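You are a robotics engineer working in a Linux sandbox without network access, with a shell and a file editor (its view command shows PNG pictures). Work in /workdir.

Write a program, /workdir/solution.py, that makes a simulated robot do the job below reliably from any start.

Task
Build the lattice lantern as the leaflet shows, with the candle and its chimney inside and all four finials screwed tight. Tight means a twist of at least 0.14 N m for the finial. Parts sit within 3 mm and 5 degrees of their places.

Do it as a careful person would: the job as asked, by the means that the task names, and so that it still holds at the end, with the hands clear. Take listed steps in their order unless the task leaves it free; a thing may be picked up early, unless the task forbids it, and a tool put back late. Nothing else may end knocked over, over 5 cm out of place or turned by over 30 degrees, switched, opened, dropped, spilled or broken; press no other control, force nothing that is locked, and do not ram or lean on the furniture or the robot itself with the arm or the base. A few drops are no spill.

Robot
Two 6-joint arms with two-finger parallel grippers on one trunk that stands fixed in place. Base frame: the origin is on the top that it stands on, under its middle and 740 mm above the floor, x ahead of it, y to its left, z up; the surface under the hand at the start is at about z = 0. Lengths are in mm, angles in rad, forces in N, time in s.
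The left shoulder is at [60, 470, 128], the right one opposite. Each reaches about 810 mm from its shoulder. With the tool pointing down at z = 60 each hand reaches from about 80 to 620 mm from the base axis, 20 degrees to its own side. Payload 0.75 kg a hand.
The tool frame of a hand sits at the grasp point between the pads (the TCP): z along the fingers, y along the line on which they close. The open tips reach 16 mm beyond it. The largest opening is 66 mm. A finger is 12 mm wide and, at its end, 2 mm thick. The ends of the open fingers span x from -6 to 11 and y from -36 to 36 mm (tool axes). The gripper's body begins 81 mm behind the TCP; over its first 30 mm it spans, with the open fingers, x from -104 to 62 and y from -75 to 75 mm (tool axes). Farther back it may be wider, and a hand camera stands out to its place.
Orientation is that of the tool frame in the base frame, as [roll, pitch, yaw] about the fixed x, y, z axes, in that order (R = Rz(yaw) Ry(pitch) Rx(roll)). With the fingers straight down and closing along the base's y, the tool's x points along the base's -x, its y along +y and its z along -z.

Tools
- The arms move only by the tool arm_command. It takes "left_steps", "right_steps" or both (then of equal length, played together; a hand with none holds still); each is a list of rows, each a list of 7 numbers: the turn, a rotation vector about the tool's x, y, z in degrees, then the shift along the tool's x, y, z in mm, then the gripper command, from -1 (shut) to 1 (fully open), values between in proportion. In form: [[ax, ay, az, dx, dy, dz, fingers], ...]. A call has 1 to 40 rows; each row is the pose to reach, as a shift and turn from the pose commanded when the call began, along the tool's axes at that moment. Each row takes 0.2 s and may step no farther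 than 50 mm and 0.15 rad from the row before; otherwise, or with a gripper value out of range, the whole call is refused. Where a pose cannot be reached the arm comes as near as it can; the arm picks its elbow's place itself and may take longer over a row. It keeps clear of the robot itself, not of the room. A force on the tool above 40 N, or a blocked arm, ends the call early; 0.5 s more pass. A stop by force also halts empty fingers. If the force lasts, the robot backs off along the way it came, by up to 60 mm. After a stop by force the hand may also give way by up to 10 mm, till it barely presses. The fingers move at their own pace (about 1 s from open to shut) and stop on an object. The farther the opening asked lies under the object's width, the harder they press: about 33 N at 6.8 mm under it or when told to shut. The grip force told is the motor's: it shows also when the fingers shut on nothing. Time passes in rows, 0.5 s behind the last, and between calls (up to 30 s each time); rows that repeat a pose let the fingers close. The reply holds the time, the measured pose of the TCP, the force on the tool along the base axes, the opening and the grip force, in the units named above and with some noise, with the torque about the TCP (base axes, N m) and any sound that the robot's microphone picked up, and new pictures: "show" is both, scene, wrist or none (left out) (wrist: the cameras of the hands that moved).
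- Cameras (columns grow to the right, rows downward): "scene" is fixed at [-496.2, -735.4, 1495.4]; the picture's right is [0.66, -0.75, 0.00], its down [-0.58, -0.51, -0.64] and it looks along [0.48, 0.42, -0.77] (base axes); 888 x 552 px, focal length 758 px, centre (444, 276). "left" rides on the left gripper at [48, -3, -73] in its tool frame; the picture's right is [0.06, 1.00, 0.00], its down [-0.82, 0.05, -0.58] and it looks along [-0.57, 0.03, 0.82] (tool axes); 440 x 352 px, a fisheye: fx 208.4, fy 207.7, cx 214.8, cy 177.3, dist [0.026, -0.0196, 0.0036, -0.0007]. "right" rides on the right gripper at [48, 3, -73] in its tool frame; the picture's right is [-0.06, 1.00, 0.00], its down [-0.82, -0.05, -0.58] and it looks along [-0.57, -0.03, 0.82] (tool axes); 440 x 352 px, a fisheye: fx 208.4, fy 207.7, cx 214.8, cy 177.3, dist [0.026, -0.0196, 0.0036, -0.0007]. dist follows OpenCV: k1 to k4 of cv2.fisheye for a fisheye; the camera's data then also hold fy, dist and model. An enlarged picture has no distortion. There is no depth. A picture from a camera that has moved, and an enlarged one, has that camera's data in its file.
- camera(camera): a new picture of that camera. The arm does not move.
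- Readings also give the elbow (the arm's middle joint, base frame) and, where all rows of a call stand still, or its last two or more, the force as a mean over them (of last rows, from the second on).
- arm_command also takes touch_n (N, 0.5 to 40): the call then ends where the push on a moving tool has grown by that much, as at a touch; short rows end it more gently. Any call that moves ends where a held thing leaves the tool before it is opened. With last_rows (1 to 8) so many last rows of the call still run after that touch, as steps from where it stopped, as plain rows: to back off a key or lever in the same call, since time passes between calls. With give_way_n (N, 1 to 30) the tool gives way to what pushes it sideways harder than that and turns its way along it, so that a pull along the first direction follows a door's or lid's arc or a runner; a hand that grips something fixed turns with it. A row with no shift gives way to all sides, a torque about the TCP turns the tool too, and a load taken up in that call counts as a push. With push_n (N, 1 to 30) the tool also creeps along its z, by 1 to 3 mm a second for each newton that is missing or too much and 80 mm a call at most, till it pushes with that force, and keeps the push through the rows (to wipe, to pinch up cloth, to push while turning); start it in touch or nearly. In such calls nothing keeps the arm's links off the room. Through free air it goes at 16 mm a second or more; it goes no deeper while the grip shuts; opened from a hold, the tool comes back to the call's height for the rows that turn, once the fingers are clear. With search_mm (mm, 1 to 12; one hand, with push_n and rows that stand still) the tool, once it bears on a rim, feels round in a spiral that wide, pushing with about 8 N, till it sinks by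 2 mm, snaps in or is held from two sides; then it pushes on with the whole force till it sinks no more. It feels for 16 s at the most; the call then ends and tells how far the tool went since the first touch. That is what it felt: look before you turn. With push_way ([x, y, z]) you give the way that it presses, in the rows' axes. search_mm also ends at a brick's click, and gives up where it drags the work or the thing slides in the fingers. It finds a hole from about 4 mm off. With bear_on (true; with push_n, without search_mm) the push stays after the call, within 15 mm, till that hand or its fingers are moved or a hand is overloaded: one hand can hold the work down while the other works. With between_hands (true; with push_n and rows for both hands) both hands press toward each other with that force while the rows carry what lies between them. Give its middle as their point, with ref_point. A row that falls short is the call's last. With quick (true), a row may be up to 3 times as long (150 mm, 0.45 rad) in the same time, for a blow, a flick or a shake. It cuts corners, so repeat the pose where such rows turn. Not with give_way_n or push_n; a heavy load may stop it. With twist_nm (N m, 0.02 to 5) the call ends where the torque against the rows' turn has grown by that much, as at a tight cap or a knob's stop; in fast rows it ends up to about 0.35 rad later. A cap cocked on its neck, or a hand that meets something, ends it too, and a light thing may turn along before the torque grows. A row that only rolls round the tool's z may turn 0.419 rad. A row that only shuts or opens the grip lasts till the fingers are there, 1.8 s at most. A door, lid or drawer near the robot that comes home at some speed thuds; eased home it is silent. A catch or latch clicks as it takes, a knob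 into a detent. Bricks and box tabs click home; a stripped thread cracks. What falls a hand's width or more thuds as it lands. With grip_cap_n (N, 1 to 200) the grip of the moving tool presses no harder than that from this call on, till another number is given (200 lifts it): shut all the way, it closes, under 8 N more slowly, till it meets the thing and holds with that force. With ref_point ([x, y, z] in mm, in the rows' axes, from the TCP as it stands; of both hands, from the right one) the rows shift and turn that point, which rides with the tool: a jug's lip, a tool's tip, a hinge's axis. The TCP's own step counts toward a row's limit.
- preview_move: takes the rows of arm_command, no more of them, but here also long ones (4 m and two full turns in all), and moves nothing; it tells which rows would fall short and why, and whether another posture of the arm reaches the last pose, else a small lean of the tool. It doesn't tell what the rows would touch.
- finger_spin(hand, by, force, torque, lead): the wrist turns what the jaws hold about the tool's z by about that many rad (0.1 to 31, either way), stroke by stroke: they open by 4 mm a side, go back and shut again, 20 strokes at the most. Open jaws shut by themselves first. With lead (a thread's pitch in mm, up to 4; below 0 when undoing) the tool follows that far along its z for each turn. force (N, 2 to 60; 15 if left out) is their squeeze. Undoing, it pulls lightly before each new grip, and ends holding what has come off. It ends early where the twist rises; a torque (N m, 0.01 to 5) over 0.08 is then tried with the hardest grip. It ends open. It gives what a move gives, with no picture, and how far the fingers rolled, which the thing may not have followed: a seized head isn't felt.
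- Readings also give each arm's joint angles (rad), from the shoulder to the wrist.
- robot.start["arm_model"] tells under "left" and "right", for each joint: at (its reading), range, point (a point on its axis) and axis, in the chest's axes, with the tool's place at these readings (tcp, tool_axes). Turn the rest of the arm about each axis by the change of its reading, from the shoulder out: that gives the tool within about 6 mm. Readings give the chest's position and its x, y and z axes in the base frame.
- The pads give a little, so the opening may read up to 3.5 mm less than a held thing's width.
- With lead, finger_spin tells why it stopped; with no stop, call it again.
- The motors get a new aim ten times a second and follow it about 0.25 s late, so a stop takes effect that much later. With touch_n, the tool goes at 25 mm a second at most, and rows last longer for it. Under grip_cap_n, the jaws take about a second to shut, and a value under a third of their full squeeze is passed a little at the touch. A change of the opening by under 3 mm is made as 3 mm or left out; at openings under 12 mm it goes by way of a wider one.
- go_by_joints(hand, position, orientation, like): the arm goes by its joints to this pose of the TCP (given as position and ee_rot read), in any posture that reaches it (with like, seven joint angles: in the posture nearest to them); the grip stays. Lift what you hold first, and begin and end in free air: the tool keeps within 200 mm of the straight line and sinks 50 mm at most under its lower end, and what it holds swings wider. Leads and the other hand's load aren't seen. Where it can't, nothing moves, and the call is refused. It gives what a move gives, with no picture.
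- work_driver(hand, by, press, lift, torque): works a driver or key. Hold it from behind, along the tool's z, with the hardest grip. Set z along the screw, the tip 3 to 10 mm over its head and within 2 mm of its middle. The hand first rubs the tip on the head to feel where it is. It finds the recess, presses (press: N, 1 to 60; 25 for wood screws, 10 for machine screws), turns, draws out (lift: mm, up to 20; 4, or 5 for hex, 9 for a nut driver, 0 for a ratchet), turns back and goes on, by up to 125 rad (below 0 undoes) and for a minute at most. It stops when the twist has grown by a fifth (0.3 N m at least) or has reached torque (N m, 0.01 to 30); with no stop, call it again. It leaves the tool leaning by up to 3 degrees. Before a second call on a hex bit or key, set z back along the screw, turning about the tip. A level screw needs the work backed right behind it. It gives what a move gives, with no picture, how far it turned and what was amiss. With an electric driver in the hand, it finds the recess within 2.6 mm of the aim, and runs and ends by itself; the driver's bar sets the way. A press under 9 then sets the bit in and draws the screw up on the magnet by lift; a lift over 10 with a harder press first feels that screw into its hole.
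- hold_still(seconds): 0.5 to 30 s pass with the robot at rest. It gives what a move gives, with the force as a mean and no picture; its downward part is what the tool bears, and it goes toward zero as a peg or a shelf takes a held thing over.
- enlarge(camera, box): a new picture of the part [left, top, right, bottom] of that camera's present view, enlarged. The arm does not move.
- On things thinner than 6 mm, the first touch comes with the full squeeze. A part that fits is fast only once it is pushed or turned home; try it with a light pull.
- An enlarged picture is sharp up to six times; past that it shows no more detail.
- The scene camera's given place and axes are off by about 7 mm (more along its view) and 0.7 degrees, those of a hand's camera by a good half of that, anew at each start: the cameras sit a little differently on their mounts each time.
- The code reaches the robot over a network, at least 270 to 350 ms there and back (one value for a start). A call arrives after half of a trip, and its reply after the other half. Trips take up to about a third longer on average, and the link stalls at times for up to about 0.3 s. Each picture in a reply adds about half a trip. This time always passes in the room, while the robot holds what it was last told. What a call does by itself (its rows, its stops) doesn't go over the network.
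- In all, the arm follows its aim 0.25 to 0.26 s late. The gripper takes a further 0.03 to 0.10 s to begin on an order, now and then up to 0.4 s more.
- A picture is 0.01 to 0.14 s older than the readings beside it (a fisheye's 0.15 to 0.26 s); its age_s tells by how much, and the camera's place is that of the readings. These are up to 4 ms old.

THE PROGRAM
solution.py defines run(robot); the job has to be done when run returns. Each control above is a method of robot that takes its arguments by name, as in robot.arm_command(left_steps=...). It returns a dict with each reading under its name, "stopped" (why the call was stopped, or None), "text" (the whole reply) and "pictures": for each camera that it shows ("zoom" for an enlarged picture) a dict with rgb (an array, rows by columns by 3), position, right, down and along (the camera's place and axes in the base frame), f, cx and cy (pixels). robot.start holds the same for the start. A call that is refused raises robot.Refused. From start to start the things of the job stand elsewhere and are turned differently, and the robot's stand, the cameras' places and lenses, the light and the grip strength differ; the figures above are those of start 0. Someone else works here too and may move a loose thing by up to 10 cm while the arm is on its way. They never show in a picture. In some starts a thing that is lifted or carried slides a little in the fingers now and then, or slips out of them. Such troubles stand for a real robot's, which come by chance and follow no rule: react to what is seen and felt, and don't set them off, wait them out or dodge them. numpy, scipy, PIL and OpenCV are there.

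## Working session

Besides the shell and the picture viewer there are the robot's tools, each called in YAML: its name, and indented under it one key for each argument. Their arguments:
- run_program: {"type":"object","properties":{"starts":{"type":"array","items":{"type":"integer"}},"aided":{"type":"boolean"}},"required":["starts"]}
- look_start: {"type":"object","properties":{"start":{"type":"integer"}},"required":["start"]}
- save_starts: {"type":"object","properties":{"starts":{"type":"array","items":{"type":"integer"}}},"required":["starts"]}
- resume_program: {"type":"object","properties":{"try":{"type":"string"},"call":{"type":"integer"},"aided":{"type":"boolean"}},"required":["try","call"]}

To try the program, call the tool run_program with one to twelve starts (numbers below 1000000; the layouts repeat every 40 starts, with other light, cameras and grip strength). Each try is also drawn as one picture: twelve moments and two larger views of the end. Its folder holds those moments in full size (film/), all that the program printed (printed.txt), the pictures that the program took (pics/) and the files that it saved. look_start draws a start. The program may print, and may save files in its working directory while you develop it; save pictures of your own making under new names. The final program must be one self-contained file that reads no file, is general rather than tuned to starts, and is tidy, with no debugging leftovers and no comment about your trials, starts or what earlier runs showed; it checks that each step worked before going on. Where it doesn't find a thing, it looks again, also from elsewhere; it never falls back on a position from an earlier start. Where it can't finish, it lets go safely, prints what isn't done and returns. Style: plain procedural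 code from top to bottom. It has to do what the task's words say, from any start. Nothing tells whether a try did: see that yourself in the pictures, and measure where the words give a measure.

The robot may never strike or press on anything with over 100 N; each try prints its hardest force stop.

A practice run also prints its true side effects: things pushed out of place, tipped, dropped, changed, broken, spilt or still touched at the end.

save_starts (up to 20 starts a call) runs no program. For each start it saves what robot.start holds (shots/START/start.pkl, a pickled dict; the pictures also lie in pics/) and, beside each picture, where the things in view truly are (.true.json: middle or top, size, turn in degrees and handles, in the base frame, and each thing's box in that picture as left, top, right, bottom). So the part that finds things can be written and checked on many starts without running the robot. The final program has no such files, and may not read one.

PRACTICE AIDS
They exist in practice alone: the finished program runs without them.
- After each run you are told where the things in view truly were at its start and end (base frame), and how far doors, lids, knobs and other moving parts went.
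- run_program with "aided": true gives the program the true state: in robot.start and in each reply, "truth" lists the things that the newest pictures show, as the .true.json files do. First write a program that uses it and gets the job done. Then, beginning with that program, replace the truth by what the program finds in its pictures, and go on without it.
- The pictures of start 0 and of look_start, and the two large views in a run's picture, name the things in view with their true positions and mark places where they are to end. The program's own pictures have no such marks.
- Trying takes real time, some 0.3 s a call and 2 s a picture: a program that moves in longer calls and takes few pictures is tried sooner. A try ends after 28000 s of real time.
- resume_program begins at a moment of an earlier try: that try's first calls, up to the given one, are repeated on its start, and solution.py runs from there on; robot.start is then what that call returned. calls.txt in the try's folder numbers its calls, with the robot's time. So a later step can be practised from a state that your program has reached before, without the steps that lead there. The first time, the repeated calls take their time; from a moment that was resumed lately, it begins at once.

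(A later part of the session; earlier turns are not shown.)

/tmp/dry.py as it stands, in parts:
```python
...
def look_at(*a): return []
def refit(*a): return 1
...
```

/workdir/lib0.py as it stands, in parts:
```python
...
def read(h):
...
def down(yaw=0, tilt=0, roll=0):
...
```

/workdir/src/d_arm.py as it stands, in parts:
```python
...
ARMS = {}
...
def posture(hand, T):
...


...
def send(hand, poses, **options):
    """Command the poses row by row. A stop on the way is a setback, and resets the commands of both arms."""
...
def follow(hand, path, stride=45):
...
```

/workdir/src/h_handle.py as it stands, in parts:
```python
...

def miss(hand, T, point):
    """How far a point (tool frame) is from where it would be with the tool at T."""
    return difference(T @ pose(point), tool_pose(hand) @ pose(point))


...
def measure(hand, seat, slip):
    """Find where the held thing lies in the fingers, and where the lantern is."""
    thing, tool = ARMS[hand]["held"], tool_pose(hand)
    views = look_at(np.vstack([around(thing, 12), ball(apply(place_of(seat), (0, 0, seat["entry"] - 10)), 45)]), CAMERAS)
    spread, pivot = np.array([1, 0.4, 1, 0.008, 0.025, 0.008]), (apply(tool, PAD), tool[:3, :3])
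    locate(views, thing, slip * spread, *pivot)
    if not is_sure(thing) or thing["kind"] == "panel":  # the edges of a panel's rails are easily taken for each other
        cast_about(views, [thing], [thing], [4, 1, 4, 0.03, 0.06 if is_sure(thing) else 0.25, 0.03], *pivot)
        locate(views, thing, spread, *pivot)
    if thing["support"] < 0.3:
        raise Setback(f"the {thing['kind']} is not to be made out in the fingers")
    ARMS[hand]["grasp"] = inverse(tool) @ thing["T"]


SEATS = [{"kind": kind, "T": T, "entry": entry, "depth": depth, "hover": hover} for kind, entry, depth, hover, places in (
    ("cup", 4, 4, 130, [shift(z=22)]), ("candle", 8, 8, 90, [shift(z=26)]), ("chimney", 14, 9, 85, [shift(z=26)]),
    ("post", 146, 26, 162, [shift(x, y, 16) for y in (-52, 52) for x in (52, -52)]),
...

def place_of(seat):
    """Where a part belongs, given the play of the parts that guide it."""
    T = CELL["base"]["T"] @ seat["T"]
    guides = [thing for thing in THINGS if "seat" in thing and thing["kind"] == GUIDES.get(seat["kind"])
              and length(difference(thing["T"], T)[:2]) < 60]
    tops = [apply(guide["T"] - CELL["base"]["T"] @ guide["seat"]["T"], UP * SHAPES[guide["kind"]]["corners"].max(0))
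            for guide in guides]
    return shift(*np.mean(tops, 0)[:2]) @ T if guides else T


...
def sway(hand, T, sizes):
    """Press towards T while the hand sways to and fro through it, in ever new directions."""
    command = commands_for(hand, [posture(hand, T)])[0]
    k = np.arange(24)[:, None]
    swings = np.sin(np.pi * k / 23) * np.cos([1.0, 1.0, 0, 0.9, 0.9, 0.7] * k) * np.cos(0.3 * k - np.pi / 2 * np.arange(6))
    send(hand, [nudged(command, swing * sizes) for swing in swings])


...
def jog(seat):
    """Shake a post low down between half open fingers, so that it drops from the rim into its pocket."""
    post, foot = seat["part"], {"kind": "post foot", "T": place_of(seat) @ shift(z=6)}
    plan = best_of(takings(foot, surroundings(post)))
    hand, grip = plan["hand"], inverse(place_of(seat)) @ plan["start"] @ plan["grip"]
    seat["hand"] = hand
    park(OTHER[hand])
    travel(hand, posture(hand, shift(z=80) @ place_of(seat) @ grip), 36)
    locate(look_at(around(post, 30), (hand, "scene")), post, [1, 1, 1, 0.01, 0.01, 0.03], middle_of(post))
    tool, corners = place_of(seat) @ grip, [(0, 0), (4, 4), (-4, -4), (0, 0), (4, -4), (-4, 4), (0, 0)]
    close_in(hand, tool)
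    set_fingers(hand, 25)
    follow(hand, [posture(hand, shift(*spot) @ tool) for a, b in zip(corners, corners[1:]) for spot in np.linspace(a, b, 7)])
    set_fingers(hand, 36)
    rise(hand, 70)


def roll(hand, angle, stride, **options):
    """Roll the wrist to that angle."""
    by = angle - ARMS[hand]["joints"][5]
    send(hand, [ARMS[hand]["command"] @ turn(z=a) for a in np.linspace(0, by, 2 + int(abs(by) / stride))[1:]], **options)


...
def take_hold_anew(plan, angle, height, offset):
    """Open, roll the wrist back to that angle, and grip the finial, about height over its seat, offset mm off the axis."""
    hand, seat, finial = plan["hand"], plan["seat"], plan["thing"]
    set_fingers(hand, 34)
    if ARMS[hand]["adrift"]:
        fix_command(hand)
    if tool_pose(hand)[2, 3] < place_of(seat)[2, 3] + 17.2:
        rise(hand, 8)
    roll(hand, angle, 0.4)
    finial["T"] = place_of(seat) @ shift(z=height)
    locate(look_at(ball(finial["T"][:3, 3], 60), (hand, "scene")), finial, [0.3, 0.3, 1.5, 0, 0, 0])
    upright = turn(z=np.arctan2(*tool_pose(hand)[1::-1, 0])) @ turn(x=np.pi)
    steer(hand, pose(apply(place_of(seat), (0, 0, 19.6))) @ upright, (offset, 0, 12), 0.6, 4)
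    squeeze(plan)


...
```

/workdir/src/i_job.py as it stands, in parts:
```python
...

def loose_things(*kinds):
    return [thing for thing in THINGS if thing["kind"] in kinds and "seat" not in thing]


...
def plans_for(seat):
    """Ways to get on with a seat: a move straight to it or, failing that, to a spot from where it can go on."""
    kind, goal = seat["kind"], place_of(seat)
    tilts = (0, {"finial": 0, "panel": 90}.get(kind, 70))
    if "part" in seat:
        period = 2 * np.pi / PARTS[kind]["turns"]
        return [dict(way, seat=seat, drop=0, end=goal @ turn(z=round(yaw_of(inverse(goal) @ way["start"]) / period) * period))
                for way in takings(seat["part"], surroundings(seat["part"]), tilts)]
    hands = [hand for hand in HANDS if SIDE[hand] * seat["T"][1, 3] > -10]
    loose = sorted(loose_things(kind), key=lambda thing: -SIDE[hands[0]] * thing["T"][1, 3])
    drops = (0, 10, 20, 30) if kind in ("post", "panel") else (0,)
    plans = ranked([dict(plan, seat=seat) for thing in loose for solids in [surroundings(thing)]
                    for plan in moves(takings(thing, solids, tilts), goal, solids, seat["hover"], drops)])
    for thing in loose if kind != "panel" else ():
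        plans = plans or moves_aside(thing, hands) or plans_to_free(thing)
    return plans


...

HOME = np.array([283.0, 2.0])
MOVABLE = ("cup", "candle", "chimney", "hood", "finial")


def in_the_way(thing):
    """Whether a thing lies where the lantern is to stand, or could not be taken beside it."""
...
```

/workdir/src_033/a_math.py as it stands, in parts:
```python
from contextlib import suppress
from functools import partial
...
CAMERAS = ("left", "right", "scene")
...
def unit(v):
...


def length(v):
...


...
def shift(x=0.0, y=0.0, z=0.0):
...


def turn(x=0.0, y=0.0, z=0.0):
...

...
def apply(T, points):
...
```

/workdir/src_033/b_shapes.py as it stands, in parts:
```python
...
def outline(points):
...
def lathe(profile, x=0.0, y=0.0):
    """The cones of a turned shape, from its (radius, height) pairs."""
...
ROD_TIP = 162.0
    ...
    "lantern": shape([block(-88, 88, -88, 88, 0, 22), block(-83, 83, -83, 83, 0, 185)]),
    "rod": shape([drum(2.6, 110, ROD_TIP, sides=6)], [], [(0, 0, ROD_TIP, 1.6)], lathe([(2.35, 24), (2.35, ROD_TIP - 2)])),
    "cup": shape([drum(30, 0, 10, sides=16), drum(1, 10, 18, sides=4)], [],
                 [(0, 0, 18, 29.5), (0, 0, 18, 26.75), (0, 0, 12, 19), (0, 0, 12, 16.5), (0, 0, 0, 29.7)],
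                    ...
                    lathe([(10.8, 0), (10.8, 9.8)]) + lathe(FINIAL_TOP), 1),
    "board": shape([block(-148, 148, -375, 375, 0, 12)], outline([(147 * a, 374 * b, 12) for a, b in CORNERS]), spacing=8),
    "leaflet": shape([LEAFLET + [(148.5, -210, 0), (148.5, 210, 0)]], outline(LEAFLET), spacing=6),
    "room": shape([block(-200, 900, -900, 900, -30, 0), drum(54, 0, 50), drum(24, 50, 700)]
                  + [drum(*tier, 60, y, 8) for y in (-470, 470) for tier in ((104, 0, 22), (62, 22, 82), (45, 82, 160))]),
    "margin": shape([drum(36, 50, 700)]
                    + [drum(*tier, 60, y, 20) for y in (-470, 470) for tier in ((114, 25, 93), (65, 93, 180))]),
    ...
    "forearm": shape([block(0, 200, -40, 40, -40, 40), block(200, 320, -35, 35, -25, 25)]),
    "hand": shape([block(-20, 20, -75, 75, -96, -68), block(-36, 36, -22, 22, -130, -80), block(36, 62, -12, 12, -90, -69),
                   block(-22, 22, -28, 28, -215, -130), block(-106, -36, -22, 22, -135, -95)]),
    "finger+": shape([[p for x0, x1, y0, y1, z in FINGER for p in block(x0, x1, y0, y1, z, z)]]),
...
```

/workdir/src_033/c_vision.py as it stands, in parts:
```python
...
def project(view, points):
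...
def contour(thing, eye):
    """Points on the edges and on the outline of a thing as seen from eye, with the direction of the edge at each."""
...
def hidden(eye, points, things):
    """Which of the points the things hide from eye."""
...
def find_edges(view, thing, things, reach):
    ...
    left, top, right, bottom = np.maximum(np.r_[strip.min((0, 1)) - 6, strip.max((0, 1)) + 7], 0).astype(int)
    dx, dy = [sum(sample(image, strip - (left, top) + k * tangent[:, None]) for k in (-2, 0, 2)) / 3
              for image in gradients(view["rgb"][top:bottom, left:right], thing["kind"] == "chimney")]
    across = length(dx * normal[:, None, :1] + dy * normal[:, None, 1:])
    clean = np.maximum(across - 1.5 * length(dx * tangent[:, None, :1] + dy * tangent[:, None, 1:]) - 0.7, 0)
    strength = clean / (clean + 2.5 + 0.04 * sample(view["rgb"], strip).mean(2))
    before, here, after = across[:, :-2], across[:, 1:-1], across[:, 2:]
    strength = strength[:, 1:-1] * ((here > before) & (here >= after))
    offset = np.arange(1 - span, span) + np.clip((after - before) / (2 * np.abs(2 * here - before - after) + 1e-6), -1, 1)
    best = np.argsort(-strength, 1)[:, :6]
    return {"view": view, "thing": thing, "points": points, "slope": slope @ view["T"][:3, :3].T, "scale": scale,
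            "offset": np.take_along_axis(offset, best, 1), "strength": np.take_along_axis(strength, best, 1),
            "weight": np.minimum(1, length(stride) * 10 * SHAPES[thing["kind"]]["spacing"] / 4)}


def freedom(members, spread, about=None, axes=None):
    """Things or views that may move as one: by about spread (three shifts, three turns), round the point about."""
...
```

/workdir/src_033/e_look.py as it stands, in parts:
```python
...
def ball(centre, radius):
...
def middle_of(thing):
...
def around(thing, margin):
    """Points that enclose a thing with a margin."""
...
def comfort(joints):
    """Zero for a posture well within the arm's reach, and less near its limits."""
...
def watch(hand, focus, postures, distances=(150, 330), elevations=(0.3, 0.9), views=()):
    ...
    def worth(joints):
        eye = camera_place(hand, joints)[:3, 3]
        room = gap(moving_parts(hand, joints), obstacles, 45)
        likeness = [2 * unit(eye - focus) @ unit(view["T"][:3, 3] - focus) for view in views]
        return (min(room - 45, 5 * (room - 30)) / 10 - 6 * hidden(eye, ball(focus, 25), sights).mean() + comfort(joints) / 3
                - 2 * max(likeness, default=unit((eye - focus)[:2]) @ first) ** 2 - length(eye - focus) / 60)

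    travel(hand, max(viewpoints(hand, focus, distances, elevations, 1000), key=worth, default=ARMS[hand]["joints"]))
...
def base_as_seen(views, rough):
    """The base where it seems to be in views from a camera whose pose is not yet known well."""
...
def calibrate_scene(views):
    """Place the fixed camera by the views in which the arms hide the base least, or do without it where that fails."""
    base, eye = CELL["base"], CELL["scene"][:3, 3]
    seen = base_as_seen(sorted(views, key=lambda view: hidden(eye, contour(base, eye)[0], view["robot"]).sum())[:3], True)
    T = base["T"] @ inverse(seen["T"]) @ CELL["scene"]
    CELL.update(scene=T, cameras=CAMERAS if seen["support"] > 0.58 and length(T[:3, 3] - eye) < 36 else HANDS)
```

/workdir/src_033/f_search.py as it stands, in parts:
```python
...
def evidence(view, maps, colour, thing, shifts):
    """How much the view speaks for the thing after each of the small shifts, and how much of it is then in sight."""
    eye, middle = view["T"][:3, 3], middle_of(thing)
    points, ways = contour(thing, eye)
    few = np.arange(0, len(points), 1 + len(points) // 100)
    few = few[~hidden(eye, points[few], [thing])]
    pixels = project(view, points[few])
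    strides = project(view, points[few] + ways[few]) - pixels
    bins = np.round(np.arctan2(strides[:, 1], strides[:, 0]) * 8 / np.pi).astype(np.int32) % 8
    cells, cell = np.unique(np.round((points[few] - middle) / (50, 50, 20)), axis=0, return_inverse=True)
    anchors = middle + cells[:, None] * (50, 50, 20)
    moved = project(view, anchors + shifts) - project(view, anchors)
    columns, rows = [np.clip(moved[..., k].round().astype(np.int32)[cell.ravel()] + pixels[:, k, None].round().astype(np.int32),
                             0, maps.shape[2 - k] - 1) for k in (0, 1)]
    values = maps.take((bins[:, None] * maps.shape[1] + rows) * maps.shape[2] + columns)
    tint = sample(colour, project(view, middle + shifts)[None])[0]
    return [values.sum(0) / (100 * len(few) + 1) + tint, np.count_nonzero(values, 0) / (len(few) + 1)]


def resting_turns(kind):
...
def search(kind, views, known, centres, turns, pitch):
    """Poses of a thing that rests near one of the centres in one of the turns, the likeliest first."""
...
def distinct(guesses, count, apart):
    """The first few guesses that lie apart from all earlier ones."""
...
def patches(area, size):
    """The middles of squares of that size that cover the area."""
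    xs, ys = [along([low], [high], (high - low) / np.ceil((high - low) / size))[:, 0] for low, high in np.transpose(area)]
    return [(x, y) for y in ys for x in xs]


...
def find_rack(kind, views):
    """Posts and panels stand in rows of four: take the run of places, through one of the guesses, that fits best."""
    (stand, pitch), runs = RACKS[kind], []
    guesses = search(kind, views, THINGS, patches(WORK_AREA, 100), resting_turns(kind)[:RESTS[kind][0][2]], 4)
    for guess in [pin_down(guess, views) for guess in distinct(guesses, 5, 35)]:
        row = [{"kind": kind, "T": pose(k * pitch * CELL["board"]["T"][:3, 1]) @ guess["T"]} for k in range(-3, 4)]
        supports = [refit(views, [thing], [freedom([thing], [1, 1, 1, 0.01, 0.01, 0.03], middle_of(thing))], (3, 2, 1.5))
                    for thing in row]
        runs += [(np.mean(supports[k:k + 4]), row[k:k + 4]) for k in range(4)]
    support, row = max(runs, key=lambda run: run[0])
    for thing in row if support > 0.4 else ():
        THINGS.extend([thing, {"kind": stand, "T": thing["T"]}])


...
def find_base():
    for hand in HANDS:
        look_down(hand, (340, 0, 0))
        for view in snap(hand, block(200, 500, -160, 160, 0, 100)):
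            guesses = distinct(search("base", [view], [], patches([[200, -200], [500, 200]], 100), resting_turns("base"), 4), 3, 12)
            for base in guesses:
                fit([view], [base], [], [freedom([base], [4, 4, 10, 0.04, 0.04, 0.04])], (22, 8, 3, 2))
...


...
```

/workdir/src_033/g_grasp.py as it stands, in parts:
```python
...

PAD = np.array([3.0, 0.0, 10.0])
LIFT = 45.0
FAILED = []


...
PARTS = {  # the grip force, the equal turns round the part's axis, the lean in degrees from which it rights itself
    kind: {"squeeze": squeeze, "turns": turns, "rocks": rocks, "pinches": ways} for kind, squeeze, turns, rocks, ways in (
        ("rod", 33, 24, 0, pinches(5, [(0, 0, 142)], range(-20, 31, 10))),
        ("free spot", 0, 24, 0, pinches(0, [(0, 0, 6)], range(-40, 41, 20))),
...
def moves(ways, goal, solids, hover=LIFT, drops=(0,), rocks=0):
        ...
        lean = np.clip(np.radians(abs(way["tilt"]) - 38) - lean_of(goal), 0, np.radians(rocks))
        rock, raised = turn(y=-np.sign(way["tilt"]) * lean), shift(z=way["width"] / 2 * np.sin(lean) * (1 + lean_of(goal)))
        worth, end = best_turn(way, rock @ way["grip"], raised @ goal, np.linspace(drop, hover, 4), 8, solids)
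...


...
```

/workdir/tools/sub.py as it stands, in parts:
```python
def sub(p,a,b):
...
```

```bash
cd /workdir && cat > /tmp/ed.py <<'E'
exec(open('/workdir/tools/sub.py').read())
sub('b','''[(0, 0, ROD_TIP, 1.6)], lathe(''','''[(0, 0, ROD_TIP, 1.6)],
                 lathe(''')
sub('b','''0, 12)], outline([(147''','''0, 12)],
                   outline([(147''')
sub('b','''for y in (-470, 470) for tier in ((104''','''for y in (-470, 470)
                     for tier in ((104''')
sub('b',''' block(36, 62, -12, 12, -90, -69),
                   block(-22, 22, -28, 28, -215, -130), block(''','''
                   block(36, 62, -12, 12, -90, -69), block(-22, 22, -28, 28, -215, -130),
                   block(''')
sub('c','''    offset = np.arange(1 - span, span) + np.clip((after - before) / (2 * np.abs(2 * here - before - after) + 1e-6), -1, 1)
''','''    peak = (after - before) / (2 * np.abs(2 * here - before - after) + 1e-6)
    offset = np.arange(1 - span, span) + np.clip(peak, -1, 1)
''')
sub('e''','''sights).mean() + comfort(joints) / 3
                - 2 * max(likeness, default=unit((eye - focus)[:2]) @ first) ** 2 - length(eye - focus) / 60)''','''sights).mean()
                - 2 * max(likeness, default=unit((eye - focus)[:2]) @ first) ** 2
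                + comfort(joints) / 3 - length(eye - focus) / 60)''')
sub('e','''    seen = base_as_seen(sorted(views, key=lambda view: hidden(eye, contour(base, eye)[0], view["robot"]).sum())[:3], True)
''','''    views = sorted(views, key=lambda view: hidden(eye, contour(base, eye)[0], view["robot"]).sum())
    seen = base_as_seen(views[:3], True)
''')
sub('f','''    moved = project(view, anchors + shifts) - project(view, anchors)
    columns, rows = [np.clip(moved[..., k].round().astype(np.int32)[cell.ravel()] + pixels[:, k, None].round().astype(np.int32),
''','''    moved = (project(view, anchors + shifts) - project(view, anchors)).round().astype(np.int32)
    columns, rows = [np.clip(moved[..., k][cell.ravel()] + pixels[:, k, None].round().astype(np.int32),
''')
sub('f','''[:, 0] for low, high in np.transpose(area)]''','''[:, 0]
              for low, high in np.transpose(area)]''')
sub('f','''        supports = [refit(views, [thing], [freedom([thing], [1, 1, 1, 0.01, 0.01, 0.03], middle_of(thing))], (3, 2, 1.5))
                    for thing in row]
''','''        frees = [freedom([thing], [1, 1, 1, 0.01, 0.01, 0.03], middle_of(thing)) for thing in row]
        supports = [refit(views, [thing], [free], (3, 2, 1.5)) for thing, free in zip(row, frees)]
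''')
sub('f','''            guesses = distinct(search("base", [view], [], patches([[200, -200], [500, 200]], 100), resting_turns("base"), 4), 3, 12)
''','''            centres = patches([[200, -200], [500, 200]], 100)
            guesses = distinct(search("base", [view], [], centres, resting_turns("base"), 4), 3, 12)
''')
sub('g','''"pinches": ways} for kind,''','''"pinches": ways}
    for kind,''')
sub('g','''        rock, raised = turn(y=-np.sign(way["tilt"]) * lean), shift(''','''        rock = turn(y=-np.sign(way["tilt"]) * lean)
        raised = shift(''')
sub('h','''    views = look_at(np.vstack([around(thing, 12), ball(apply(place_of(seat), (0, 0, seat["entry"] - 10)), 45)]), CAMERAS)
''','''    mouth = ball(apply(place_of(seat), (0, 0, seat["entry"] - 10)), 45)
    views = look_at(np.vstack([around(thing, 12), mouth]), CAMERAS)
''')
s=open('src/h_handle.py').read(); a=s.index('SEATS = ['); b=s.index('def place_of'); block=s[a:b]
sub('h',block,'')
block=block.replace('"hover": hover} for kind,','"hover": hover}\n         for kind,')
sub('h','def miss(hand','''# The places of the parts on the base, in the leaflet's order. A part is brought to "hover" mm over its place, meets
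# its guide at "entry" mm, and is well started "depth" mm farther down.
'''+block+'def miss(hand')
sub('h','''    swings = np.sin(np.pi * k / 23) * np.cos([1.0, 1.0, 0, 0.9, 0.9, 0.7] * k) * np.cos(0.3 * k - np.pi / 2 * np.arange(6))
''','''    directions = np.cos(0.3 * k - np.pi / 2 * np.arange(6))
    swings = np.sin(np.pi * k / 23) * np.cos([1.0, 1.0, 0, 0.9, 0.9, 0.7] * k) * directions
''')
sub('h','''    follow(hand, [posture(hand, shift(*spot) @ tool) for a, b in zip(corners, corners[1:]) for spot in np.linspace(a, b, 7)])
''','''    spots = [spot for a, b in zip(corners, corners[1:]) for spot in np.linspace(a, b, 7)]
    follow(hand, [posture(hand, shift(*spot) @ tool) for spot in spots])
''')
sub('h','''    send(hand, [ARMS[hand]["command"] @ turn(z=a) for a in np.linspace(0, by, 2 + int(abs(by) / stride))[1:]], **options)
''','''    angles = np.linspace(0, by, 2 + int(abs(by) / stride))[1:]
    send(hand, [ARMS[hand]["command"] @ turn(z=a) for a in angles], **options)
''')
sub('h','''"""Open, roll the wrist back to that angle, and grip the finial, about height over its seat, offset mm off the axis."""''','''"""Roll the open hand back to that angle, look at the finial, and grip it offset mm off the wrist's axis."""''')
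sub('i','''        return [dict(way, seat=seat, drop=0, end=goal @ turn(''','''        return [dict(way, seat=seat, drop=0,
                     end=goal @ turn(''')
sub('i','''HOME = np.array([283.0, 2.0])
MOVABLE = ("cup", "candle", "chimney", "hood", "finial")


''','')
sub('i','''def loose_things''','''MOVABLE = ("cup", "candle", "chimney", "hood", "finial")


def loose_things''')
sub('g','''PAD = np.array([3.0, 0.0, 10.0])
LIFT = 45.0
FAILED = []
''','''HOME = np.array([283.0, 2.0])  # where the hands reach all corners of the lantern from straight above
PAD = np.array([3.0, 0.0, 10.0])  # the middle of the fingertips, in the tool frame
LIFT = 45.0
FAILED = []  # poses of the tool at which a move has broken off
''')
sub('a','''from contextlib import suppress''','''"""Build the lattice lantern.

The arms and cameras are calibrated on the lantern's base, and the parts are found by fitting their shapes to the
edges in enlarged pictures. The base is drawn to where both hands reach it. Then each part is taken to its seat, in
the leaflet's order, while the other hand watches, and is looked at again before the next one follows.
"""
from contextlib import suppress''')
E
python3 /tmp/ed.py; grep -n '.\{121,\}' src/*.py; python3 - <<'E'
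s=open('/workdir/tools/dry.py').read()
print('ok')
E
tools/build.sh; (python3 tools/dry.py 3 0 > /tmp/d3.txt 2>&1 &  python3 tools/dry.py 24 0.01 > /tmp/d24.txt 2>&1 & python3 tools/dry.py 1 0.01 > /tmp/d1.txt 2>&1; wait); tail -n 14 /tmp/d3.txt /tmp/d24.txt /tmp/d1.txt; grep TIGHTEN /tmp/dry3/dev.txt; nproc
```

```text
ok
==> /tmp/d3.txt <==
The lantern is built and its finials are tight.

==> /tmp/d24.txt <==
slide
Trying again: fake stop.
Trying again: fake stop.
slide
Trying again: fake stop.
Trying again: fake stop.
Trying again: fake stop.
slide
The lantern is built and its finials are tight.

==> /tmp/d1.txt <==
Trying again: fake stop.
Trying again: fake stop.
slide
Trying again: fake stop.
Trying again: fake stop.
Trying again: fake stop.
Trying again: fake stop.
The lantern is built and its finials are tight.
706   TIGHTEN True 0.25 3 0.30 by 0.05 20
780   TIGHTEN True 0.25 3 0.30 by 0.05 20
850   TIGHTEN True 0.25 3 0.30 by 0.05 20
935   TIGHTEN True 0.25 3 0.30 by 0.05 20
2
```

```bash
cd /workdir && rm -rf src_034 && cp -r src src_034
```

```text
(no output)
```

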